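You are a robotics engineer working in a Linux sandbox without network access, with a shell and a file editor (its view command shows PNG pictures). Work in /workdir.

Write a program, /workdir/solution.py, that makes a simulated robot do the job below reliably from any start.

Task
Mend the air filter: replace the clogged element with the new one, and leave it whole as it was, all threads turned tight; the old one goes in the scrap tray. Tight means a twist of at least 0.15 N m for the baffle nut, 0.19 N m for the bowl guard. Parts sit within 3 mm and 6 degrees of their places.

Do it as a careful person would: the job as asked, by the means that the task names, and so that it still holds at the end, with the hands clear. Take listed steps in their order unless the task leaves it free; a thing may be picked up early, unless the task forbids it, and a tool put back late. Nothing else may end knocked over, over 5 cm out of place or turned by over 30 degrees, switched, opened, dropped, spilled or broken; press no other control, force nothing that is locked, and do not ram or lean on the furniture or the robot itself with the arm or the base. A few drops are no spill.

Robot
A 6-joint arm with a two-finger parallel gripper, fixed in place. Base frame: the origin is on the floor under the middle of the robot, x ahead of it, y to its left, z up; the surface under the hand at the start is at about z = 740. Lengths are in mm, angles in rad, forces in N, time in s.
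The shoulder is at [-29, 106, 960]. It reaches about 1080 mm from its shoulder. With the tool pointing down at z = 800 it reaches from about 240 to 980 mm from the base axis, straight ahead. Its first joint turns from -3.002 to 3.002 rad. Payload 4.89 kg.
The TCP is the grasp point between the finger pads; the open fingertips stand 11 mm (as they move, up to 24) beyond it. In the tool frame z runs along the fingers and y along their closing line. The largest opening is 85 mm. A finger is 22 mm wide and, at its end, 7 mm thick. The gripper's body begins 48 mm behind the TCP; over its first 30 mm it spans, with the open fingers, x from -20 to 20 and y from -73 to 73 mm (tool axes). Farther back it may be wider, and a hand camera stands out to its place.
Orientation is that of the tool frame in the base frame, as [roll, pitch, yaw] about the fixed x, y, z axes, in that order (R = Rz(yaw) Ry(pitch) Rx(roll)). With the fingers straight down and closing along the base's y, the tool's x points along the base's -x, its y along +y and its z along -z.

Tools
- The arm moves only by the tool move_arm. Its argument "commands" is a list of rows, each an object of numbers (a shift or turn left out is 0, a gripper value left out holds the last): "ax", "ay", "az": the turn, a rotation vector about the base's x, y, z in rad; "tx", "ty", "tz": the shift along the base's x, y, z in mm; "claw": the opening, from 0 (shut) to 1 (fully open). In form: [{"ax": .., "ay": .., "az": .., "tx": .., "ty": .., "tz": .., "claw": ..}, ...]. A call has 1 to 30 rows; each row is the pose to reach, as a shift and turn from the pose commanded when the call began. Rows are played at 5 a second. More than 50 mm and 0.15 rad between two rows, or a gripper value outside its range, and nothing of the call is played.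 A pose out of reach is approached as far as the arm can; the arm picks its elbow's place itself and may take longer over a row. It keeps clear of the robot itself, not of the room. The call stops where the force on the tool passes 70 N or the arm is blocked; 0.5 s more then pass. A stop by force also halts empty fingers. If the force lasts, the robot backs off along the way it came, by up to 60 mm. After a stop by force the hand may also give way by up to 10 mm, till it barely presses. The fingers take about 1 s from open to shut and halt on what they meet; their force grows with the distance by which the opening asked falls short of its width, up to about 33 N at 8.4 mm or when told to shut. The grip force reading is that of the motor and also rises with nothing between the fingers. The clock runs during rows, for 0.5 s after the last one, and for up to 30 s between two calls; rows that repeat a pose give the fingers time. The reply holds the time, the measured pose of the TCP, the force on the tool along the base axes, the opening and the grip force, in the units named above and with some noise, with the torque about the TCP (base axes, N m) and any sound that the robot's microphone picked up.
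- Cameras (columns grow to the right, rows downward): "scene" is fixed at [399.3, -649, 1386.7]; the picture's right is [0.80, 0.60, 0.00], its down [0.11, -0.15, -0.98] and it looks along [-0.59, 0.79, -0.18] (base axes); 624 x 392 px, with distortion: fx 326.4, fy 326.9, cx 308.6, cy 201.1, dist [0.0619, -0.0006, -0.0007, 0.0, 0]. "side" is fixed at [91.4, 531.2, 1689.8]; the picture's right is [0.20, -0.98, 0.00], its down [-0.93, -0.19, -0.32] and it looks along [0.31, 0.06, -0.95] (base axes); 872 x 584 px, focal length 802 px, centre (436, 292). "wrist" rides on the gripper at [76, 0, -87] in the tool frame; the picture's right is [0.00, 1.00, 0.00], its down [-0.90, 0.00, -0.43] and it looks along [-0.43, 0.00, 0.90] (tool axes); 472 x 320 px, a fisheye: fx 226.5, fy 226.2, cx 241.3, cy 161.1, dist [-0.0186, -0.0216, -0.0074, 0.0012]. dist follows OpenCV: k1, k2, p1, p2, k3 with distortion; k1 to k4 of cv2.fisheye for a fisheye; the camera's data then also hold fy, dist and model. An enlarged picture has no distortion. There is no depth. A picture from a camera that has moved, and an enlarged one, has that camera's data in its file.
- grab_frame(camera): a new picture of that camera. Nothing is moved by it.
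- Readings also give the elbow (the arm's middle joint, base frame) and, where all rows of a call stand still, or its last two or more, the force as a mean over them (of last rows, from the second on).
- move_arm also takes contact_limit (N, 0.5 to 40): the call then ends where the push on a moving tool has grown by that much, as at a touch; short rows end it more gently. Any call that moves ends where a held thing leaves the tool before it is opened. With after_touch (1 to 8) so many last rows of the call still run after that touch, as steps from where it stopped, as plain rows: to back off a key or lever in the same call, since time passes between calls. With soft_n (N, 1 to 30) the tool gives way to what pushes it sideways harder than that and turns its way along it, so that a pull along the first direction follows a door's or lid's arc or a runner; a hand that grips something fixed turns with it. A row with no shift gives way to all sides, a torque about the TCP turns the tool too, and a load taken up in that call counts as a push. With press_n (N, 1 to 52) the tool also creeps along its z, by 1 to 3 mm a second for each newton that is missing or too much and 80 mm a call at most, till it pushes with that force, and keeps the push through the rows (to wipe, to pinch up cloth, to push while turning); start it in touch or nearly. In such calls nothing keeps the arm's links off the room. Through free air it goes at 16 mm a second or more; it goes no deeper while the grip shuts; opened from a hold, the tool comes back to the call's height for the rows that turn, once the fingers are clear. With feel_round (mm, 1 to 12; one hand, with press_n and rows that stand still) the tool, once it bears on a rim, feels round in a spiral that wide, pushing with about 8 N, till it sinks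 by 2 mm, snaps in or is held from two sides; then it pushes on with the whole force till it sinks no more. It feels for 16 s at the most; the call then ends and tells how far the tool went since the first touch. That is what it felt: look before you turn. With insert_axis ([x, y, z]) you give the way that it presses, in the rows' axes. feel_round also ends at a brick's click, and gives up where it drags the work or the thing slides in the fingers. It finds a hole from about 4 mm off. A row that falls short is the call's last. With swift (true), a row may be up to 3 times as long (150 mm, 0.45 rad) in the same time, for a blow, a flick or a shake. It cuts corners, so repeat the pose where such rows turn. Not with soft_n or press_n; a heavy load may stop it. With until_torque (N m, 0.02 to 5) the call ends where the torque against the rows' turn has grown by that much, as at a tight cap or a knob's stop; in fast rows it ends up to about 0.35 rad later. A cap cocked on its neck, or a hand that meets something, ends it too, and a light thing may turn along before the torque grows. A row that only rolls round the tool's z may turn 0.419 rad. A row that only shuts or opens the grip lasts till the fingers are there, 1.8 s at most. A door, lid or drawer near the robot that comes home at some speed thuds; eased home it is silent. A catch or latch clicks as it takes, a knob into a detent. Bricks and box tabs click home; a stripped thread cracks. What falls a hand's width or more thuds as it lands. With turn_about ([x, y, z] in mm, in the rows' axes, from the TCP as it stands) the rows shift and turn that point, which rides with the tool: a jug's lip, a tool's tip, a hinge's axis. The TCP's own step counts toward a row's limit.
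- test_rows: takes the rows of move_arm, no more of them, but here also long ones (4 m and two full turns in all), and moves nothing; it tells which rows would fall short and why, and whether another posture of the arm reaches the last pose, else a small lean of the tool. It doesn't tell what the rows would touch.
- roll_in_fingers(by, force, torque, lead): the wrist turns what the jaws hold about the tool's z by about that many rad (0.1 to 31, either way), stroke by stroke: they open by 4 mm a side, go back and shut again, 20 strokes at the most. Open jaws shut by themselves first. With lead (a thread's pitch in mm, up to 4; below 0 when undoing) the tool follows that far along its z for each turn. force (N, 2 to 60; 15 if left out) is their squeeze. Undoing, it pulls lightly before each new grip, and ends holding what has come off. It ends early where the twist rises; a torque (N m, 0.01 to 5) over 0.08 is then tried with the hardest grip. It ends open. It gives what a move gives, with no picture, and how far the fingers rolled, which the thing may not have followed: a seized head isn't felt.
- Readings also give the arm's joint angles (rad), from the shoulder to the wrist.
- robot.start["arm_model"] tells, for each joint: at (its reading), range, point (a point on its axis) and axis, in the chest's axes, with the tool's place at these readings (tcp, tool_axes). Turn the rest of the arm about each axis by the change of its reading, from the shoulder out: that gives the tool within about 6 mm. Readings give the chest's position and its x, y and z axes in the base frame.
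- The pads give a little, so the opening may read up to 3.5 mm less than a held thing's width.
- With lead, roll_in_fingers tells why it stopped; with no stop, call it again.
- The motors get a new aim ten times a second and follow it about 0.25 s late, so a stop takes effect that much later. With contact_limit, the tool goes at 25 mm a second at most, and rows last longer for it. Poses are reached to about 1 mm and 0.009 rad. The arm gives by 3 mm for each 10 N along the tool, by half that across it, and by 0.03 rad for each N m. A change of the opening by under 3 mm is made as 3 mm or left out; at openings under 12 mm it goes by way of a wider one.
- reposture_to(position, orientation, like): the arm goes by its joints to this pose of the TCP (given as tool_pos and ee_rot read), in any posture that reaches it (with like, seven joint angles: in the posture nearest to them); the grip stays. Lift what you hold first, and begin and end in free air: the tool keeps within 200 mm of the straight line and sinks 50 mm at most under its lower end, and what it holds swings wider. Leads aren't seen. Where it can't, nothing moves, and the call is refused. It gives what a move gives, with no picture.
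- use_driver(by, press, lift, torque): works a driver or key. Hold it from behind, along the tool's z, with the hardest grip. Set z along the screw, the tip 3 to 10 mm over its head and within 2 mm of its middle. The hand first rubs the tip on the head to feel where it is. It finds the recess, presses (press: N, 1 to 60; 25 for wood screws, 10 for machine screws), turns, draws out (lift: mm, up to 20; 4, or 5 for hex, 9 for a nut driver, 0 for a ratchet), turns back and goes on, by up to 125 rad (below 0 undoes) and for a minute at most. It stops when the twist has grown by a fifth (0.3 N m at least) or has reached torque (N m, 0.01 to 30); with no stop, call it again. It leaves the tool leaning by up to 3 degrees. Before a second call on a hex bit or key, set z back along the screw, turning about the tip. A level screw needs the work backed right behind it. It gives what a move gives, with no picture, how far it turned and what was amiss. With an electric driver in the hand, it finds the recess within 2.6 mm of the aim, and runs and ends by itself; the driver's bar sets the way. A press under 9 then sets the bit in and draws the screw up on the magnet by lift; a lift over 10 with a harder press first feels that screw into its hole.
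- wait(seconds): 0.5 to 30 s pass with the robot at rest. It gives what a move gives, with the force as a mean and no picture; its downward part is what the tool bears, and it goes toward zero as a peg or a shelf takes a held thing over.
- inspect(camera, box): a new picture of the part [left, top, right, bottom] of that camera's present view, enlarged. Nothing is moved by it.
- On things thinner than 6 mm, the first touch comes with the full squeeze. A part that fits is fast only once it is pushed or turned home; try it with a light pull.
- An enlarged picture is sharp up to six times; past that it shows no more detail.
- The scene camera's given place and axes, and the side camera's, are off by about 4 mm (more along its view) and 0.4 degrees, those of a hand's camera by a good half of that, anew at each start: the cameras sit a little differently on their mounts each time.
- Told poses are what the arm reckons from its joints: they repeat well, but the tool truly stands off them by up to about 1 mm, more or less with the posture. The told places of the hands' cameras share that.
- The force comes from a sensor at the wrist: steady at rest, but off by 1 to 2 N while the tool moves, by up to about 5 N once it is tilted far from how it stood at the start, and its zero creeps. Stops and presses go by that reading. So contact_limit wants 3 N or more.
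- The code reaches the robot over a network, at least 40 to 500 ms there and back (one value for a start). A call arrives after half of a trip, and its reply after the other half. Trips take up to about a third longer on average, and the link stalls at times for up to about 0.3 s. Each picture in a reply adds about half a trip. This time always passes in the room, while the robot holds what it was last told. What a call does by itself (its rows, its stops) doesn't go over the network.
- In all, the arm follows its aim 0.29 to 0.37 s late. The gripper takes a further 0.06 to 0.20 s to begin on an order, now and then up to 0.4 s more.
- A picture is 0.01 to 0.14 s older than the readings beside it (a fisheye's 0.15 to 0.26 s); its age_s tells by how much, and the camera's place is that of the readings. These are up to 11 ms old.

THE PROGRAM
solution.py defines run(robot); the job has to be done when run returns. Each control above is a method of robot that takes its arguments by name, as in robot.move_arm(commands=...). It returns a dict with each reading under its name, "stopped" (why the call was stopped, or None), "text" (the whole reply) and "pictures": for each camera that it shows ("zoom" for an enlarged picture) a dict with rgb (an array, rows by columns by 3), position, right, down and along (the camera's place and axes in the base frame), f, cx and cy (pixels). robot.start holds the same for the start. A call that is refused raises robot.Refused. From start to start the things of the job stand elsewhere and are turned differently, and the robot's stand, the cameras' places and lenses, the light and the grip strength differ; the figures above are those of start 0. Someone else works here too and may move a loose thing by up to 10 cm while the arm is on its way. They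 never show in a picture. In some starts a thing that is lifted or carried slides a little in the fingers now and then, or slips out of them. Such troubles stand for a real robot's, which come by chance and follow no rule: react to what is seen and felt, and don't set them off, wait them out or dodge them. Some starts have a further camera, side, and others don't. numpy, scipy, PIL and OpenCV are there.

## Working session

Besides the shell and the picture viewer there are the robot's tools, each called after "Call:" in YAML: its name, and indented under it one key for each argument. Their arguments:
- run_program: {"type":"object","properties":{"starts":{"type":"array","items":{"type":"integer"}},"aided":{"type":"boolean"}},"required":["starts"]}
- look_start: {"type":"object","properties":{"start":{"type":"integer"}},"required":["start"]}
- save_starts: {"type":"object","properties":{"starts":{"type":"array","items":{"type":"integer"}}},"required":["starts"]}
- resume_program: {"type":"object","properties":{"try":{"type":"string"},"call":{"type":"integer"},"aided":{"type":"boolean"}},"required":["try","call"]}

Start 0 reads:
t: 0.0
tool_pos: [350.5, 419.0, 1050.2]
ee_rot: [-3.142, 0.002, -3.142]
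wrist_force: [0.0, 0.0, 0.0]
wrist_torque: [0.0, 0.0, 0.0]
finger_gap: 85.1
finger_force: 0.0
joint angles: [0.698, 0.024, 0.0, 1.785, 1.813, 1.571, 0.698]
elbow: [64.1, 12.0, 1385.1]
chest position: [-0.0, 0.0, 959.9]
chest axes: [[1.0, 0.0004, 0.0], [-0.0004, 1.0, 0.0], [0.0, 0.0, 1.0]]
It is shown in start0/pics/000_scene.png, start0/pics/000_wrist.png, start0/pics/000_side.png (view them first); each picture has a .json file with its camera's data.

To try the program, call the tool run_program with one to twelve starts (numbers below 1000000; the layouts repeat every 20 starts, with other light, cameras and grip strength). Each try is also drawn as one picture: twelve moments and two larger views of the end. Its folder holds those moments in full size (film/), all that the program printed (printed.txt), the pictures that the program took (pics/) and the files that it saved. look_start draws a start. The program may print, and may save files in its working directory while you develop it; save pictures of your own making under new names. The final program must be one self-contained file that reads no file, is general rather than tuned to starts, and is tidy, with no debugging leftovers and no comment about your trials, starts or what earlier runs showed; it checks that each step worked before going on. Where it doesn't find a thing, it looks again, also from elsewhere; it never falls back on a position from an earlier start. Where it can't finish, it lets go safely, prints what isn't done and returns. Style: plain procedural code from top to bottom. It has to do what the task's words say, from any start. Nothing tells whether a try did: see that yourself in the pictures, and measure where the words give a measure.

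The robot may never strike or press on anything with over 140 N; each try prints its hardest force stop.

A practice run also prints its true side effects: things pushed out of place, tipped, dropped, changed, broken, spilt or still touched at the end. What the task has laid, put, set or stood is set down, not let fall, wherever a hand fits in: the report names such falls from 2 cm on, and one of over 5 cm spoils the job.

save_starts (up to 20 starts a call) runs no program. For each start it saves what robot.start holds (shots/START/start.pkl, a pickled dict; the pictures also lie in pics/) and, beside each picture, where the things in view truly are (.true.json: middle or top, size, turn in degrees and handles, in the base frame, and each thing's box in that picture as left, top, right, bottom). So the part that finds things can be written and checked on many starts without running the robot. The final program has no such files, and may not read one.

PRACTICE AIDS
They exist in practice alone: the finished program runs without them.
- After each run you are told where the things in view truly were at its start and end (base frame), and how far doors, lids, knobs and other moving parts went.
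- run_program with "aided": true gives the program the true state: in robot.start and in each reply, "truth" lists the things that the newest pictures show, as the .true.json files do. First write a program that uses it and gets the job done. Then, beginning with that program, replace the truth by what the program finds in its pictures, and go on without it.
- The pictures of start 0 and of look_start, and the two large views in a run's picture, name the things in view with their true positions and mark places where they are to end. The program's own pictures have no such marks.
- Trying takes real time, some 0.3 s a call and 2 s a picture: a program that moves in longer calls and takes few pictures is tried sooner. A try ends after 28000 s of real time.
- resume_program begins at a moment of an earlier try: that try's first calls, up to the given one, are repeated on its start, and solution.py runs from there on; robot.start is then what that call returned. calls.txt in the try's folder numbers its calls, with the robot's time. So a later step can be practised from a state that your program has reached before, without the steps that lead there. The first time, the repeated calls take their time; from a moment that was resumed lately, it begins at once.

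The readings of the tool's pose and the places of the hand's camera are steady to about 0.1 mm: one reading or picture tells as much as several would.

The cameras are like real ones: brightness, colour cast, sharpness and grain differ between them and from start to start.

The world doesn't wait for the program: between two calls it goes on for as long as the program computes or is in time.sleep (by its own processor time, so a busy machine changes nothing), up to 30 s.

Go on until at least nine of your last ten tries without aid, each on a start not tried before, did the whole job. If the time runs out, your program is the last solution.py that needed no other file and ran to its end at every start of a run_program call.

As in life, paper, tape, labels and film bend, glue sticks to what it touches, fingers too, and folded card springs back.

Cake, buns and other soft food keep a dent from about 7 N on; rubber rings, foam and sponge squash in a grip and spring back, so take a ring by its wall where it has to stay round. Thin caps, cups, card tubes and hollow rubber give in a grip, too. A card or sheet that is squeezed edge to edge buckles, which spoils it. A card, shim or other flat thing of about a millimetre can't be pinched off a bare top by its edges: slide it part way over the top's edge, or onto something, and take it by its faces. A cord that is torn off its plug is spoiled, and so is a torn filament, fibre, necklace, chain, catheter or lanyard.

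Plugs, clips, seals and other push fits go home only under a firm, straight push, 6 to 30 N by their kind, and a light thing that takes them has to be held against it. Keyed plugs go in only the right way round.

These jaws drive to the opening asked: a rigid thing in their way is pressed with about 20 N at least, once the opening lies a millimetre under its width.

```bash
cd /workdir; ls -laR . | head -50; for f in start0/pics/*.json; do echo $f; cat $f; echo; done; nproc; free -g; python3 -c "import cv2, numpy, scipy; print(cv2.__version__, numpy.__version__, scipy.__version__)"
```

```text
.:
total 16
drwxr-xr-x  4 agent agent 4096 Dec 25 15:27 .
drwxr-xr-x 22 root  root  4096 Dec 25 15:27 ..
drwxr-xr-x  2 agent agent 4096 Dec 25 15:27 pics
drwxr-xr-x  3 agent agent 4096 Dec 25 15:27 start0

./pics:
total 8
drwxr-xr-x 2 agent agent 4096 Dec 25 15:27 .
drwxr-xr-x 4 agent agent 4096 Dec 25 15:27 ..

./start0:
total 12
drwxr-xr-x 3 agent agent 4096 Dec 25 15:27 .
drwxr-xr-x 4 agent agent 4096 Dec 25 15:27 ..
drwxr-xr-x 2 agent agent 4096 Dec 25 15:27 pics

./start0/pics:
total 1260
drwxr-xr-x 2 agent agent   4096 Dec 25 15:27 .
drwxr-xr-x 3 agent agent   4096 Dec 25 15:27 ..
-rw-r--r-- 1 agent agent    269 Jan  1  1970 000_scene.json
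-rw-r--r-- 1 agent agent 375106 Jan  1  1970 000_scene.png
-rw-r--r-- 1 agent agent    193 Jan  1  1970 000_side.json
-rw-r--r-- 1 agent agent 655461 Jan  1  1970 000_side.png
-rw-r--r-- 1 agent agent    269 Jan  1  1970 000_wrist.json
-rw-r--r-- 1 agent agent 230270 Jan  1  1970 000_wrist.png
start0/pics/000_scene.json
{"position": [399.3, -649.0, 1386.7], "right": [0.8036, 0.5952, 0.0], "down": [0.1089, -0.1471, -0.9831], "along": [-0.5851, 0.79, -0.183], "f": 326.4, "cx": 308.6, "cy": 201.1, "fy": 326.9, "dist": [0.0619, -0.0006, -0.0007, 0.0, 0], "model": "radial", "age_s": 0.094}
start0/pics/000_side.json
{"position": [91.4, 531.2, 1689.8], "right": [0.2039, -0.979, 0.0], "down": [-0.929, -0.1935, -0.3155], "along": [0.3089, 0.0643, -0.9489], "f": 801.8, "cx": 436.0, "cy": 292.0, "age_s": 0.064}
start0/pics/000_wrist.json
{"position": [274.7, 419.5, 1137.0], "right": [0.0006, 1.0, 0.0007], "down": [0.902, -0.0009, 0.4318], "along": [0.4318, 0.0004, -0.902], "f": 226.5, "cx": 241.3, "cy": 161.1, "fy": 226.2, "dist": [-0.0186, -0.0216, -0.0074, 0.0012], "model": "fisheye", "age_s": 0.222}
2
               total        used        free      shared  buff/cache   available
Mem:               3           0           3           0           0           3
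Swap:              0           0           0
4.12.0 2.3.5 1.16.1
```

View /workdir/start0/pics/000_scene.png

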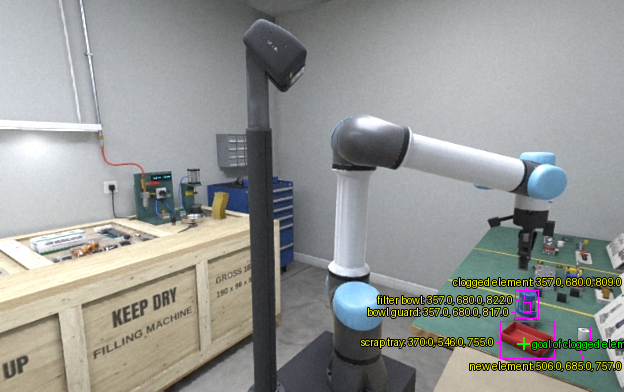

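View /workdir/start0/pics/000_wrist.png

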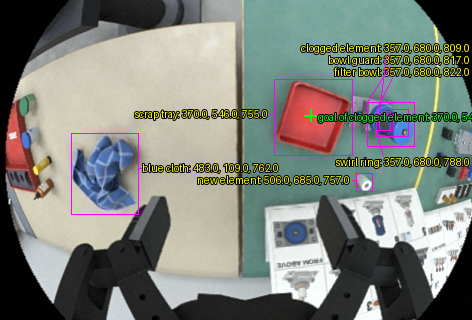

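View /workdir/start0/pics/000_side.png

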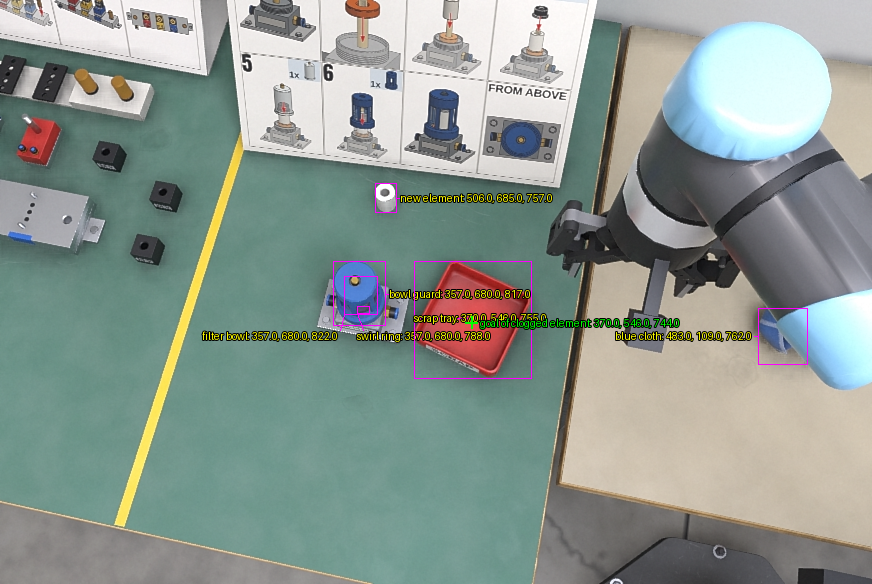

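Call:
save_starts:
  starts: [0,1,2,3,4,5,6,7,8,9,10,11,12,13,14,15,16,17,18,19]

```text
shots/0: start.pkl, pics/000_scene.true.json, pics/000_wrist.true.json, pics/000_side.true.json
shots/1: start.pkl, pics/000_scene.true.json, pics/000_wrist.true.json, pics/000_side.true.json
shots/2: start.pkl, pics/000_scene.true.json, pics/000_wrist.true.json, pics/000_side.true.json
shots/3: start.pkl, pics/000_scene.true.json, pics/000_wrist.true.json, pics/000_side.true.json
shots/4: start.pkl, pics/000_scene.true.json, pics/000_wrist.true.json, pics/000_side.true.json
shots/5: start.pkl, pics/000_scene.true.json, pics/000_wrist.true.json, pics/000_side.true.json
shots/6: start.pkl, pics/000_scene.true.json, pics/000_wrist.true.json, pics/000_side.true.json
shots/7: start.pkl, pics/000_scene.true.json, pics/000_wrist.true.json, pics/000_side.true.json
shots/8: start.pkl, pics/000_scene.true.json, pics/000_wrist.true.json, pics/000_side.true.json
shots/9: start.pkl, pics/000_scene.true.json, pics/000_wrist.true.json, pics/000_side.true.json
shots/10: start.pkl, pics/000_scene.true.json, pics/000_wrist.true.json, pics/000_side.true.json
shots/11: start.pkl, pics/000_scene.true.json, pics/000_wrist.true.json, pics/000_side.true.json
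shots/12: start.pkl, pics/000_scene.true.json, pics/000_wrist.true.json, pics/000_side.true.json
shots/13: start.pkl, pics/000_scene.true.json, pics/000_wrist.true.json, pics/000_side.true.json
shots/14: start.pkl, pics/000_scene.true.json, pics/000_wrist.true.json, pics/000_side.true.json
shots/15: start.pkl, pics/000_scene.true.json, pics/000_wrist.true.json, pics/000_side.true.json
shots/16: start.pkl, pics/000_scene.true.json, pics/000_wrist.true.json, pics/000_side.true.json
shots/17: start.pkl, pics/000_scene.true.json, pics/000_wrist.true.json, pics/000_side.true.json
shots/18: start.pkl, pics/000_scene.true.json, pics/000_wrist.true.json, pics/000_side.true.json
shots/19: start.pkl, pics/000_scene.true.json, pics/000_wrist.true.json, pics/000_side.true.json
```

```bash
cd /workdir; ls shots/0/pics; cat shots/0/pics/000_side.true.json; echo; cat shots/0/pics/000_wrist.true.json; python3 -c "
import pickle
d=pickle.load(open('shots/0/start.pkl','rb'))
for k,v in d.items():
    if k=='pictures':
        for c,p in v.items(): print(c,{a:(b if a!='rgb' else b.shape) for a,b in p.items()})
    else: print(k,v)
"
```

```text
000_scene.json
000_scene.png
000_scene.true.json
000_side.json
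000_side.png
000_side.true.json
000_wrist.json
000_wrist.png
000_wrist.true.json
{"time_s": 0.0, "things": [{"name": "swirl ring", "centre": [357.0, 680.0, 788.0], "size": [31.0, 31.0, 8.0], "yaw": -90.0, "tilt": 0, "foot_top_z": [784.0, 792.0], "box": [357, 306, 369, 313]}, {"name": "new element", "centre": [506.0, 685.0, 757.0], "size": [25.0, 25.0, 34.0], "yaw": 58.0, "tilt": 0, "foot_top_z": [740.0, 774.0], "box": [375, 183, 396, 212]}, {"name": "filter bowl", "centre": [357.0, 680.0, 822.0], "size": [44.0, 44.0, 76.0], "yaw": -90.0, "tilt": 0, "foot_top_z": [784.0, 860.0], "box": [344, 276, 377, 314]}, {"name": "bowl guard", "centre": [357.0, 680.0, 817.0], "size": [58.0, 58.0, 78.0], "yaw": -90.0, "tilt": 0, "foot_top_z": [778.0, 856.0], "box": [333, 261, 385, 325]}, {"name": "clogged element", "centre": [357.0, 680.0, 809.0], "size": [25.0, 25.0, 34.0], "yaw": -90.0, "tilt": 0, "foot_top_z": [792.0, 826.0]}, {"name": "filter scrap", "top": [370.0, 546.0, 744.0], "size": [104.0, 104.0], "yaw": -105.0}, {"name": "scrap tray", "centre": [370.0, 546.0, 755.0], "size": [110.0, 110.0, 30.0], "yaw": -105.0, "tilt": 0, "foot_top_z": [740.0, 770.0], "box": [414, 261, 531, 378]}, {"name": "blue cloth", "centre": [483.0, 109.0, 762.0], "corners": [[423.0, 38.0, 749.0], [546.0, 23.0, 756.0], [570.0, 173.0, 741.0], [428.0, 206.0, 761.0]], "top_z": 805.0, "own_corners": [[404.0, 168.0, 756.0], [462.0, 105.0, 741.0], [422.0, 50.0, 760.0], [570.0, 173.0, 741.0]], "lies_open": 0.26, "box": [758, 308, 807, 364]}]}
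{"time_s": 0.0, "things": [{"name": "swirl ring", "centre": [357.0, 680.0, 788.0], "size": [31.0, 31.0, 8.0], "yaw": -90.0, "tilt": 0, "foot_top_z": [784.0, 792.0], "box": [376, 111, 390, 130]}, {"name": "new element", "centre": [506.0, 685.0, 757.0], "size": [25.0, 25.0, 34.0], "yaw": 58.0, "tilt": 0, "foot_top_z": [740.0, 774.0], "box": [356, 173, 372, 191]}, {"name": "filter bowl", "centre": [357.0, 680.0, 822.0], "size": [44.0, 44.0, 76.0], "yaw": -90.0, "tilt": 0, "foot_top_z": [784.0, 860.0], "box": [376, 109, 408, 136]}, {"name": "bowl guard", "centre": [357.0, 680.0, 817.0], "size": [58.0, 58.0, 78.0], "yaw": -90.0, "tilt": 0, "foot_top_z": [778.0, 856.0], "box": [367, 102, 414, 146]}, {"name": "clogged element", "centre": [357.0, 680.0, 809.0], "size": [25.0, 25.0, 34.0], "yaw": -90.0, "tilt": 0, "foot_top_z": [792.0, 826.0], "box": [379, 114, 393, 130]}, {"name": "filter scrap", "top": [370.0, 546.0, 744.0], "size": [104.0, 104.0], "yaw": -105.0}, {"name": "scrap tray", "centre": [370.0, 546.0, 755.0], "size": [110.0, 110.0, 30.0], "yaw": -105.0, "tilt": 0, "foot_top_z": [740.0, 770.0], "box": [274, 79, 352, 155]}, {"name": "blue cloth", "centre": [483.0, 109.0, 762.0], "corners": [[423.0, 38.0, 749.0], [546.0, 23.0, 756.0], [570.0, 173.0, 741.0], [428.0, 206.0, 761.0]], "top_z": 805.0, "own_corners": [[404.0, 168.0, 756.0], [462.0, 105.0, 741.0], [422.0, 50.0, 760.0], [570.0, 173.0, 741.0]], "lies_open": 0.26, "box": [71, 133, 138, 214]}]}stopped None
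text t: 0.0
tool_pos: [350.5, 419.0, 1050.2]
ee_rot: [-3.142, 0.002, -3.142]
wrist_force: [0.0, 0.0, 0.0]
wrist_torque: [0.0, 0.0, 0.0]
finger_gap: 85.1
finger_force: 0.0
joint angles: [0.698, 0.024, 0.0, 1.785, 1.813, 1.571, 0.698]
elbow: [64.1, 12.0, 1385.1]
chest position: [-0.0, 0.0, 959.9]
chest axes: [[1.0, 0.0004, 0.0], [-0.0004, 1.0, 0.0], [0.0, 0.0, 1.0]]
t 0.0
tool_pos [350.5, 419.0, 1050.2]
ee_rot [-3.142, 0.002, -3.142]
wrist_force [0.0, 0.0, 0.0]
wrist_torque [0.0, 0.0, 0.0]
finger_gap 85.1
finger_force 0.0
joint angles [0.698, 0.024, 0.0, 1.785, 1.813, 1.571, 0.698]
elbow [64.1, 12.0, 1385.1]
chest position [-0.0, 0.0, 959.9]
chest axes [[1.0, 0.0004, 0.0], [-0.0004, 1.0, 0.0], [0.0, 0.0, 1.0]]
scene {'position': array([ 399.3, -649. , 1386.7]), 'right': array([0.8036, 0.5952, 0.    ]), 'down': array([ 0.1089, -0.1471, -0.9831]), 'along': array([-0.5851,  0.79  , -0.183 ]), 'f': 326.4, 'cx': 308.6, 'cy': 201.1, 'fy': 326.9, 'dist': array([ 0.0619, -0.0006, -0.0007,  0.    ,  0.    ]), 'model': 'radial', 'age_s': 0.094, 'rgb': (392, 624, 3)}
wrist {'position': array([ 274.7,  419.5, 1137. ]), 'right': array([6.e-04, 1.e+00, 7.e-04]), 'down': array([ 9.020e-01, -9.000e-04,  4.318e-01]), 'along': array([ 4.318e-01,  4.000e-04, -9.020e-01]), 'f': 226.5, 'cx': 241.3, 'cy': 161.1, 'fy': 226.2, 'dist': array([-0.0186, -0.0216, -0.0074,  0.0012]), 'model': 'fisheye', 'age_s': 0.222, 'rgb': (320, 472, 3)}
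side {'position': array([  91.4,  531.2, 1689.8]), 'right': array([ 0.2039, -0.979 ,  0.    ]), 'down': array([-0.929 , -0.1935, -0.3155]), 'along': array([ 0.3089,  0.0643, -0.9489]), 'f': 801.8, 'cx': 436.0, 'cy': 292.0, 'age_s': 0.064, 'rgb': (584, 872, 3)}
arm_model {'at': [0.69848, 0.02478, 0.0, 1.78565, 1.81252, 1.57167, 0.69813], 'range': [[-2.96706, 2.96706], [-1.65806, 1.95477], [0.0, 0.0], [0.03491, 2.86234], [-1.15192, 4.76475], [-2.96706, 2.96706], [-3.05433, 3.05433]], 'point': [[60.0, 0.0, 0.0], [-28.7, 105.7, 0.0], [-28.7, 105.7, 0.0], [63.6, 12.2, 424.9], [355.2, 257.0, 331.8], [273.6, 354.3, 331.8], [350.4, 418.7, 232.0]], 'axis': [[0.0, 0.0, 1.0], [-0.643, 0.7658, 0.0], [0.0, 0.0, 0.0], [-0.643, 0.7658, 0.0], [0.643, -0.7658, 0.0], [-0.7658, -0.643, -0.0021], [0.0021, 0.0007, -1.0]], 'slides': [False, False, False, False, False, False, False], 'tcp': [350.7, 418.8, 90.0], 'tool_axes': [[-1.0, -0.0003, -0.0021], [-0.0003, 1.0, 0.0007], [0.0021, 0.0007, -1.0]]}
```

```bash
cd /workdir; python3 -c "
import pickle,json,glob,cv2,numpy as np
ims=[];sides=[]
for s in range(20):
    d=pickle.load(open(f'shots/{s}/start.pkl','rb'))
    T={}
    for f in glob.glob(f'shots/{s}/pics/*.true.json'):
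        j=json.load(open(f))
        if isinstance(j,dict): j=j.get('things',j)
        for t in j: T[t['name']]=t
    print(s,d['tool_pos'],d['ee_rot'],list(d['pictures']),d['chest position'] if 'chest position' in d else '')
    for n,t in T.items(): print('   ',n,{k:v for k,v in t.items() if k not in('name','box')}) if s<1 or n in ('bowl guard','scrap tray','new element') else None
    ims.append(d['pictures']['wrist']['rgb'])
    print('    others',[n for n in T if n not in ('bowl guard','scrap tray','new element')])
"
```

```text
0 [350.5, 419.0, 1050.2] [-3.142, 0.002, -3.142] ['scene', 'wrist', 'side'] [-0.0, 0.0, 959.9]
    swirl ring {'centre': [357.0, 680.0, 788.0], 'size': [31.0, 31.0, 8.0], 'yaw': -90.0, 'tilt': 0, 'foot_top_z': [784.0, 792.0]}
    new element {'centre': [506.0, 685.0, 757.0], 'size': [25.0, 25.0, 34.0], 'yaw': 58.0, 'tilt': 0, 'foot_top_z': [740.0, 774.0]}
    filter bowl {'centre': [357.0, 680.0, 822.0], 'size': [44.0, 44.0, 76.0], 'yaw': -90.0, 'tilt': 0, 'foot_top_z': [784.0, 860.0]}
    bowl guard {'centre': [357.0, 680.0, 817.0], 'size': [58.0, 58.0, 78.0], 'yaw': -90.0, 'tilt': 0, 'foot_top_z': [778.0, 856.0]}
    clogged element {'centre': [357.0, 680.0, 809.0], 'size': [25.0, 25.0, 34.0], 'yaw': -90.0, 'tilt': 0, 'foot_top_z': [792.0, 826.0]}
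    filter scrap {'top': [370.0, 546.0, 744.0], 'size': [104.0, 104.0], 'yaw': -105.0}
    scrap tray {'centre': [370.0, 546.0, 755.0], 'size': [110.0, 110.0, 30.0], 'yaw': -105.0, 'tilt': 0, 'foot_top_z': [740.0, 770.0]}
    blue cloth {'centre': [483.0, 109.0, 762.0], 'corners': [[423.0, 38.0, 749.0], [546.0, 23.0, 756.0], [570.0, 173.0, 741.0], [428.0, 206.0, 761.0]], 'top_z': 805.0, 'own_corners': [[404.0, 168.0, 756.0], [462.0, 105.0, 741.0], [422.0, 50.0, 760.0], [570.0, 173.0, 741.0]], 'lies_open': 0.26}
    others ['swirl ring', 'filter bowl', 'clogged element', 'filter scrap', 'blue cloth']
1 [-22.5, 500.2, 1074.0] [3.141, 0.0, 3.141] ['scene', 'wrist', 'side'] [-0.1, -0.1, 959.9]
    new element {'centre': [428.0, 658.0, 757.0], 'size': [25.0, 25.0, 34.0], 'yaw': -64.0, 'tilt': 0, 'foot_top_z': [740.0, 774.0]}
    bowl guard {'centre': [357.0, 730.0, 817.0], 'size': [58.0, 58.0, 78.0], 'yaw': -90.0, 'tilt': 0, 'foot_top_z': [778.0, 856.0]}
    others ['filter bowl', 'filter scrap']
2 [391.2, 300.3, 1123.9] [-3.142, 0.0, -3.136] ['scene', 'wrist', 'side'] [0.0, -0.0, 959.9]
    new element {'centre': [274.0, 762.0, 757.0], 'size': [25.0, 25.0, 34.0], 'yaw': -89.0, 'tilt': 0, 'foot_top_z': [740.0, 774.0]}
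    bowl guard {'centre': [357.0, 780.0, 817.0], 'size': [58.0, 58.0, 78.0], 'yaw': -90.0, 'tilt': 0, 'foot_top_z': [778.0, 856.0]}
    others ['swirl ring', 'filter bowl', 'clogged element', 'filter scrap', 'blue cloth']
3 [631.6, 69.6, 1107.8] [3.142, 0.002, -3.141] ['scene', 'wrist', 'side'] [-0.1, -0.1, 959.9]
    new element {'centre': [781.0, -400.0, 757.0], 'size': [25.0, 25.0, 34.0], 'yaw': -106.0, 'tilt': 0, 'foot_top_z': [740.0, 774.0]}
    bowl guard {'centre': [630.0, -407.0, 817.0], 'size': [58.0, 58.0, 78.0], 'yaw': 180.0, 'tilt': 0, 'foot_top_z': [778.0, 856.0]}
    others ['swirl ring', 'filter bowl', 'clogged element', 'filter scrap']
4 [291.2, 538.9, 1095.2] [3.14, 0.0, 3.142] ['scene', 'wrist', 'side'] [0.2, -0.0, 959.9]
    new element {'centre': [486.0, 753.0, 757.0], 'size': [25.0, 25.0, 34.0], 'yaw': 125.0, 'tilt': 0, 'foot_top_z': [740.0, 774.0]}
    bowl guard {'centre': [407.0, 730.0, 817.0], 'size': [58.0, 58.0, 78.0], 'yaw': -90.0, 'tilt': 0, 'foot_top_z': [778.0, 856.0]}
    scrap tray {'centre': [438.0, 596.0, 755.0], 'size': [110.0, 110.0, 30.0], 'yaw': -77.0, 'tilt': 0, 'foot_top_z': [740.0, 770.0]}
    others ['swirl ring', 'filter bowl', 'clogged element', 'filter scrap']
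5 [102.0, 543.8, 1094.4] [-3.141, 0.0, 3.141] ['scene', 'wrist', 'side'] [-0.0, 0.1, 959.8]
    new element {'centre': [388.0, 797.0, 757.0], 'size': [25.0, 25.0, 34.0], 'yaw': 93.0, 'tilt': 0, 'foot_top_z': [740.0, 774.0]}
    bowl guard {'centre': [357.0, 630.0, 817.0], 'size': [58.0, 58.0, 78.0], 'yaw': -90.0, 'tilt': 0, 'foot_top_z': [778.0, 856.0]}
    others ['swirl ring', 'filter bowl', 'clogged element', 'filter scrap']
6 [204.0, 529.9, 1049.3] [3.141, 0.0, -3.142] ['scene', 'wrist', 'side'] [0.1, -0.0, 960.1]
    new element {'centre': [238.0, 705.0, 757.0], 'size': [25.0, 25.0, 34.0], 'yaw': -154.0, 'tilt': 0, 'foot_top_z': [740.0, 774.0]}
    bowl guard {'centre': [357.0, 680.0, 817.0], 'size': [58.0, 58.0, 78.0], 'yaw': -90.0, 'tilt': 0, 'foot_top_z': [778.0, 856.0]}
    scrap tray {'centre': [364.0, 499.0, 755.0], 'size': [110.0, 110.0, 30.0], 'yaw': -83.0, 'tilt': 0, 'foot_top_z': [740.0, 770.0]}
    others ['swirl ring', 'filter bowl', 'clogged element', 'filter scrap']
7 [445.4, 398.4, 1067.8] [3.142, 0.0, 3.141] ['scene', 'wrist', 'side'] [0.2, -0.2, 960.0]
    new element {'centre': [494.0, 701.0, 757.0], 'size': [25.0, 25.0, 34.0], 'yaw': 160.0, 'tilt': 0, 'foot_top_z': [740.0, 774.0]}
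    bowl guard {'centre': [407.0, 630.0, 817.0], 'size': [58.0, 58.0, 78.0], 'yaw': -90.0, 'tilt': 0, 'foot_top_z': [778.0, 856.0]}
    scrap tray {'centre': [457.0, 481.0, 755.0], 'size': [110.0, 110.0, 30.0], 'yaw': -85.0, 'tilt': 0, 'foot_top_z': [740.0, 770.0]}
    others ['swirl ring', 'filter bowl', 'clogged element', 'filter scrap', 'air filter leaflet']
8 [69.3, 582.0, 1065.3] [3.141, 0.0, -3.141] ['scene', 'wrist', 'side'] [0.1, -0.0, 960.0]
    new element {'centre': [462.0, 840.0, 757.0], 'size': [25.0, 25.0, 34.0], 'yaw': 110.0, 'tilt': 0, 'foot_top_z': [740.0, 774.0]}
    bowl guard {'centre': [407.0, 730.0, 817.0], 'size': [58.0, 58.0, 78.0], 'yaw': -90.0, 'tilt': 0, 'foot_top_z': [778.0, 856.0]}
    scrap tray {'centre': [345.0, 594.0, 755.0], 'size': [110.0, 110.0, 30.0], 'yaw': -79.0, 'tilt': 0, 'foot_top_z': [740.0, 770.0]}
    others ['filter bowl', 'clogged element', 'filter scrap']
9 [-56.0, 478.8, 1045.4] [-3.14, 0.0, -3.14] ['scene', 'wrist', 'side'] [-0.1, -0.0, 960.1]
    new element {'centre': [433.0, 730.0, 757.0], 'size': [25.0, 25.0, 34.0], 'yaw': 110.0, 'tilt': 0, 'foot_top_z': [740.0, 774.0]}
    bowl guard {'centre': [357.0, 780.0, 817.0], 'size': [58.0, 58.0, 78.0], 'yaw': -90.0, 'tilt': 0, 'foot_top_z': [778.0, 856.0]}
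    others ['swirl ring', 'filter bowl', 'clogged element', 'filter scrap']
10 [561.8, 155.4, 1072.7] [3.142, 0.0, -3.14] ['scene', 'wrist', 'side'] [-0.0, -0.2, 960.0]
    new element {'centre': [295.0, 511.0, 757.0], 'size': [25.0, 25.0, 34.0], 'yaw': 160.0, 'tilt': 0, 'foot_top_z': [740.0, 774.0]}
    bowl guard {'centre': [357.0, 630.0, 817.0], 'size': [58.0, 58.0, 78.0], 'yaw': -90.0, 'tilt': 0, 'foot_top_z': [778.0, 856.0]}
    others ['swirl ring', 'filter bowl', 'baffle nut', 'clogged element', 'filter scrap', 'blue cloth', 'sealant stick']
11 [248.1, 491.4, 1045.8] [3.14, 0.0, 3.14] ['scene', 'wrist', 'side'] [0.2, -0.2, 959.9]
    new element {'centre': [466.0, 561.0, 757.0], 'size': [25.0, 25.0, 34.0], 'yaw': -158.0, 'tilt': 0, 'foot_top_z': [740.0, 774.0]}
    bowl guard {'centre': [357.0, 630.0, 817.0], 'size': [58.0, 58.0, 78.0], 'yaw': -90.0, 'tilt': 0, 'foot_top_z': [778.0, 856.0]}
    scrap tray {'centre': [333.0, 461.0, 755.0], 'size': [110.0, 110.0, 30.0], 'yaw': -93.0, 'tilt': 0, 'foot_top_z': [740.0, 770.0]}
    others ['swirl ring', 'filter bowl', 'clogged element', 'filter scrap']
12 [363.0, 441.9, 1076.1] [3.141, 0.0, -3.142] ['scene', 'wrist', 'side'] [-0.0, -0.0, 959.9]
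    new element {'centre': [229.0, 840.0, 757.0], 'size': [25.0, 25.0, 34.0], 'yaw': 115.0, 'tilt': 0, 'foot_top_z': [740.0, 774.0]}
    bowl guard {'centre': [357.0, 780.0, 817.0], 'size': [58.0, 58.0, 78.0], 'yaw': -90.0, 'tilt': 0, 'foot_top_z': [778.0, 856.0]}
    scrap tray {'centre': [325.0, 604.0, 755.0], 'size': [110.0, 110.0, 30.0], 'yaw': -95.0, 'tilt': 0, 'foot_top_z': [740.0, 770.0]}
    others ['filter bowl', 'clogged element', 'filter scrap', 'blue cloth']
13 [440.9, 180.7, 1047.1] [3.14, 0.0, 3.14] ['scene', 'wrist', 'side'] [0.1, 0.2, 959.8]
    new element {'centre': [225.0, 788.0, 757.0], 'size': [25.0, 25.0, 34.0], 'yaw': -85.0, 'tilt': 0, 'foot_top_z': [740.0, 774.0]}
    bowl guard {'centre': [357.0, 680.0, 817.0], 'size': [58.0, 58.0, 78.0], 'yaw': -90.0, 'tilt': 0, 'foot_top_z': [778.0, 856.0]}
    others ['filter bowl', 'baffle nut', 'clogged element', 'filter scrap', 'blue cloth', 'sealant stick', 'seal jar', 'oil bottle']
14 [107.8, 459.3, 1109.3] [-3.141, 0.0, 3.142] ['scene', 'wrist', 'side'] [-0.0, 0.1, 959.9]
    new element {'centre': [252.0, 755.0, 757.0], 'size': [25.0, 25.0, 34.0], 'yaw': -133.0, 'tilt': 0, 'foot_top_z': [740.0, 774.0]}
    bowl guard {'centre': [357.0, 780.0, 817.0], 'size': [58.0, 58.0, 78.0], 'yaw': -90.0, 'tilt': 0, 'foot_top_z': [778.0, 856.0]}
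    others ['swirl ring', 'filter bowl', 'clogged element', 'filter scrap']
15 [218.5, -407.4, 1138.9] [3.142, 0.0, -3.142] ['scene', 'wrist', 'side'] [-0.2, -0.0, 960.0]
    new element {'centre': [719.0, -538.0, 757.0], 'size': [25.0, 25.0, 34.0], 'yaw': -174.0, 'tilt': 0, 'foot_top_z': [740.0, 774.0]}
    bowl guard {'centre': [580.0, -557.0, 817.0], 'size': [58.0, 58.0, 78.0], 'yaw': 180.0, 'tilt': 0, 'foot_top_z': [778.0, 856.0]}
    scrap tray {'centre': [419.0, -457.0, 755.0], 'size': [110.0, 110.0, 30.0], 'yaw': -168.0, 'tilt': 0, 'foot_top_z': [740.0, 770.0]}
    others ['filter bowl', 'clogged element', 'filter scrap']
16 [406.0, 405.6, 1080.9] [-3.142, -0.002, 3.14] ['scene', 'wrist', 'side'] [-0.1, -0.1, 960.0]
    new element {'centre': [198.0, 635.0, 757.0], 'size': [25.0, 25.0, 34.0], 'yaw': -155.0, 'tilt': 0, 'foot_top_z': [740.0, 774.0]}
    bowl guard {'centre': [357.0, 580.0, 817.0], 'size': [58.0, 58.0, 78.0], 'yaw': -90.0, 'tilt': 0, 'foot_top_z': [778.0, 856.0]}
    scrap tray {'centre': [363.0, 395.0, 755.0], 'size': [110.0, 110.0, 30.0], 'yaw': -94.0, 'tilt': 0, 'foot_top_z': [740.0, 770.0]}
    others ['swirl ring', 'filter bowl', 'clogged element', 'filter scrap', 'air filter leaflet']
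17 [224.1, 377.9, 1110.9] [3.141, 0.0, -3.141] ['scene', 'wrist', 'side'] [0.1, 0.0, 959.9]
    new element {'centre': [383.0, 896.0, 757.0], 'size': [25.0, 25.0, 34.0], 'yaw': -153.0, 'tilt': 0, 'foot_top_z': [740.0, 774.0]}
    bowl guard {'centre': [407.0, 730.0, 817.0], 'size': [58.0, 58.0, 78.0], 'yaw': -90.0, 'tilt': 0, 'foot_top_z': [778.0, 856.0]}
    others ['swirl ring', 'filter bowl', 'clogged element', 'filter scrap']
18 [-19.5, 620.9, 1040.6] [3.14, 0.0, -3.14] ['scene', 'wrist', 'side'] [0.1, 0.2, 959.9]
    new element {'centre': [215.0, 796.0, 757.0], 'size': [25.0, 25.0, 34.0], 'yaw': -164.0, 'tilt': 0, 'foot_top_z': [740.0, 774.0]}
    bowl guard {'centre': [357.0, 780.0, 817.0], 'size': [58.0, 58.0, 78.0], 'yaw': -90.0, 'tilt': 0, 'foot_top_z': [778.0, 856.0]}
    others ['filter bowl', 'clogged element', 'filter scrap']
19 [362.3, 469.3, 1145.0] [3.14, 0.0, -3.141] ['scene', 'wrist', 'side'] [0.0, 0.2, 959.9]
    new element {'centre': [366.0, 602.0, 757.0], 'size': [25.0, 25.0, 34.0], 'yaw': 56.0, 'tilt': 0, 'foot_top_z': [740.0, 774.0]}
    bowl guard {'centre': [357.0, 730.0, 817.0], 'size': [58.0, 58.0, 78.0], 'yaw': -90.0, 'tilt': 0, 'foot_top_z': [778.0, 856.0]}
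    scrap tray {'centre': [234.0, 616.0, 755.0], 'size': [110.0, 110.0, 30.0], 'yaw': -96.0, 'tilt': 0, 'foot_top_z': [740.0, 770.0]}
    others ['swirl ring', 'filter bowl', 'filter scrap']
```

```bash
cd /workdir; mkdir -p view; python3 -c "
import pickle,json,glob,cv2,numpy as np
D=[pickle.load(open(f'shots/{s}/start.pkl','rb')) for s in range(20)]
def mont(ims,nc,name):
    h=max(i.shape[0] for i in ims);w=max(i.shape[1] for i in ims)
    nr=(len(ims)+nc-1)//nc
    M=np.zeros((nr*h,nc*w,3),np.uint8)
    for k,i in enumerate(ims):
        i=i.copy(); cv2.putText(i,str(k),(5,20),0,0.7,(255,255,0),2)
        M[k//nc*h:k//nc*h+i.shape[0],k%nc*w:k%nc*w+i.shape[1]]=i
    cv2.imwrite(name,M[...,::-1])
mont([d['pictures']['wrist']['rgb'] for d in D],4,'view/wrists.png')
mont([cv2.resize(d['pictures']['side']['rgb'],None,fx=.56,fy=.56,interpolation=cv2.INTER_AREA) for d in D],4,'view/sides.png')
mont([cv2.resize(d['pictures']['scene']['rgb'],None,fx=.78,fy=.78,interpolation=cv2.INTER_AREA) for d in D],4,'view/scenes.png')
for s,d in enumerate(D):
    print(s,[(c,p['position'].tolist(),p['along'].round(2).tolist(),p['f'],p['rgb'].shape) for c,p in d['pictures'].items() if c!='wrist'], d['pictures']['wrist']['f'], d['joint angles'])
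"
```

```text
0 [('scene', [399.3, -649.0, 1386.7], [-0.59, 0.79, -0.18], 326.4, (392, 624, 3)), ('side', [91.4, 531.2, 1689.8], [0.31, 0.06, -0.95], 801.8, (584, 872, 3))] 226.5 [0.698, 0.024, 0.0, 1.785, 1.813, 1.571, 0.698]
1 [('scene', [220.4, -498.8, 1386.8], [0.31, 0.95, -0.08], 253.9, (392, 624, 3)), ('side', [30.4, 746.4, 1756.4], [0.3, -0.0, -0.96], 800.0, (584, 872, 3))] 226.5 [1.466, 0.007, 0.0, 1.742, 1.749, 1.571, 1.466]
2 [('scene', [220.0, -499.0, 1386.2], [0.02, 0.82, -0.57], 247.4, (392, 624, 3)), ('side', [45.7, 443.4, 1760.0], [0.34, 0.12, -0.93], 786.8, (584, 872, 3))] 226.5 [0.433, -0.154, 0.0, 1.761, 1.607, 1.571, 0.428]
3 [('scene', [399.6, 648.9, 1386.6], [-0.27, -0.93, -0.27], 255.6, (392, 624, 3)), ('side', [695.0, -108.3, 1765.5], [-0.12, -0.27, -0.96], 802.3, (584, 872, 3))] 226.5 [-0.113, 0.162, 0.0, 1.484, 1.648, 1.571, -0.113]
4 [('scene', [50.8, -499.1, 1386.8], [0.69, 0.71, -0.13], 258.4, (392, 624, 3)), ('side', [49.2, 1153.2, 1469.0], [0.46, -0.6, -0.65], 802.3, (584, 872, 3))] 226.5 [0.934, 0.19, 0.0, 1.484, 1.676, 1.569, 0.935]
5 [('scene', [399.7, -499.1, 1546.1], [-0.27, 0.69, -0.67], 254.9, (392, 624, 3)), ('side', [-288.9, 1295.1, 1577.8], [0.54, -0.61, -0.57], 802.3, (584, 872, 3))] 226.5 [1.244, 0.093, 0.0, 1.597, 1.689, 1.571, 1.246]
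6 [('scene', [49.8, -648.8, 1386.6], [-0.11, 0.98, -0.18], 294.2, (392, 624, 3)), ('side', [-166.0, 780.9, 1988.4], [0.37, -0.13, -0.92], 802.3, (584, 872, 3))] 226.5 [1.059, 0.12, 0.0, 1.682, 1.805, 1.571, 1.058]
7 [('scene', [49.7, -649.1, 1386.1], [-0.27, 0.72, -0.64], 256.0, (392, 624, 3)), ('side', [114.6, 630.2, 1675.7], [0.3, -0.05, -0.95], 802.3, (584, 872, 3))] 226.5 [0.559, 0.124, 0.0, 1.632, 1.756, 1.571, 0.559]
8 [('scene', [400.4, -498.9, 1386.4], [0.31, 0.86, -0.41], 233.3, (392, 624, 3)), ('side', [196.6, 577.6, 1712.7], [0.17, 0.09, -0.98], 666.3, (584, 872, 3))] 226.5 [1.323, 0.19, 0.0, 1.559, 1.751, 1.571, 1.323]
9 [('scene', [219.6, -498.8, 1386.7], [-0.32, 0.94, -0.15], 245.8, (392, 624, 3)), ('side', [33.1, 476.1, 1734.5], [0.33, 0.29, -0.9], 802.3, (584, 872, 3))] 226.5 [1.532, -0.012, 0.0, 1.834, 1.82, 1.571, 1.531]
10 [('scene', [49.9, -648.8, 1386.9], [-0.07, 1.0, 0.03], 276.3, (392, 624, 3)), ('side', [16.4, 607.6, 1782.0], [0.39, -0.09, -0.92], 653.1, (584, 872, 3))] 226.5 [0.042, 0.052, 0.0, 1.698, 1.751, 1.571, 0.042]
11 [('scene', [399.7, -499.0, 1386.2], [-0.28, 0.78, -0.56], 232.0, (392, 624, 3)), ('side', [133.3, 807.6, 1706.9], [0.25, -0.24, -0.94], 802.3, (584, 872, 3))] 226.5 [0.948, 0.068, 0.0, 1.752, 1.82, 1.571, 0.949]
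12 [('scene', [50.5, -649.2, 1386.2], [0.46, 0.65, -0.61], 258.9, (392, 624, 3)), ('side', [17.9, 779.7, 1738.3], [0.27, -0.04, -0.96], 677.1, (584, 872, 3))] 226.5 [0.717, 0.075, 0.0, 1.663, 1.74, 1.571, 0.717]
13 [('scene', [50.7, -649.1, 1386.6], [0.56, 0.79, -0.25], 254.5, (392, 624, 3)), ('side', [30.7, 755.8, 1799.7], [0.29, -0.14, -0.95], 543.7, (584, 872, 3))] 226.5 [0.119, -0.195, 0.0, 1.993, 1.798, 1.571, 0.12]
14 [('scene', [219.7, -648.9, 1386.3], [-0.25, 0.85, -0.46], 232.0, (392, 624, 3)), ('side', [-93.9, 403.2, 2019.4], [0.33, 0.28, -0.9], 802.3, (584, 872, 3))] 226.5 [1.173, -0.115, 0.0, 1.765, 1.649, 1.571, 1.173]
15 [('scene', [400.3, 649.0, 1386.2], [0.26, -0.77, -0.58], 297.0, (392, 624, 3)), ('side', [409.6, -360.3, 1737.4], [0.11, -0.12, -0.99], 621.3, (584, 872, 3))] 226.5 [-1.511, -0.18, 0.0, 1.744, 1.564, 1.571, -1.511]
16 [('scene', [219.3, -649.1, 1386.6], [-0.58, 0.76, -0.29], 259.5, (392, 624, 3)), ('side', [127.6, 1135.3, 1487.0], [0.16, -0.73, -0.67], 802.3, (584, 872, 3))] 226.5 [0.611, 0.068, 0.0, 1.658, 1.724, 1.571, 0.613]
17 [('scene', [219.8, -498.8, 1386.9], [-0.11, 0.99, 0.03], 240.7, (392, 624, 3)), ('side', [-48.0, 704.1, 1728.9], [0.37, -0.09, -0.92], 802.3, (584, 872, 3))] 226.5 [0.831, -0.243, 0.0, 1.864, 1.621, 1.571, 0.831]
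18 [('scene', [219.3, -499.1, 1386.4], [-0.56, 0.7, -0.45], 301.0, (392, 624, 3)), ('side', [-121.4, 696.4, 2074.1], [0.33, 0.03, -0.94], 802.3, (584, 872, 3))] 226.5 [1.482, 0.305, 0.0, 1.478, 1.785, 1.571, 1.482]
19 [('scene', [220.5, -648.9, 1386.6], [0.41, 0.89, -0.22], 245.6, (392, 624, 3)), ('side', [-152.1, 811.5, 1998.7], [0.39, -0.11, -0.91], 802.3, (584, 872, 3))] 226.5 [0.756, 0.117, 0.0, 1.442, 1.559, 1.569, 0.756]
```

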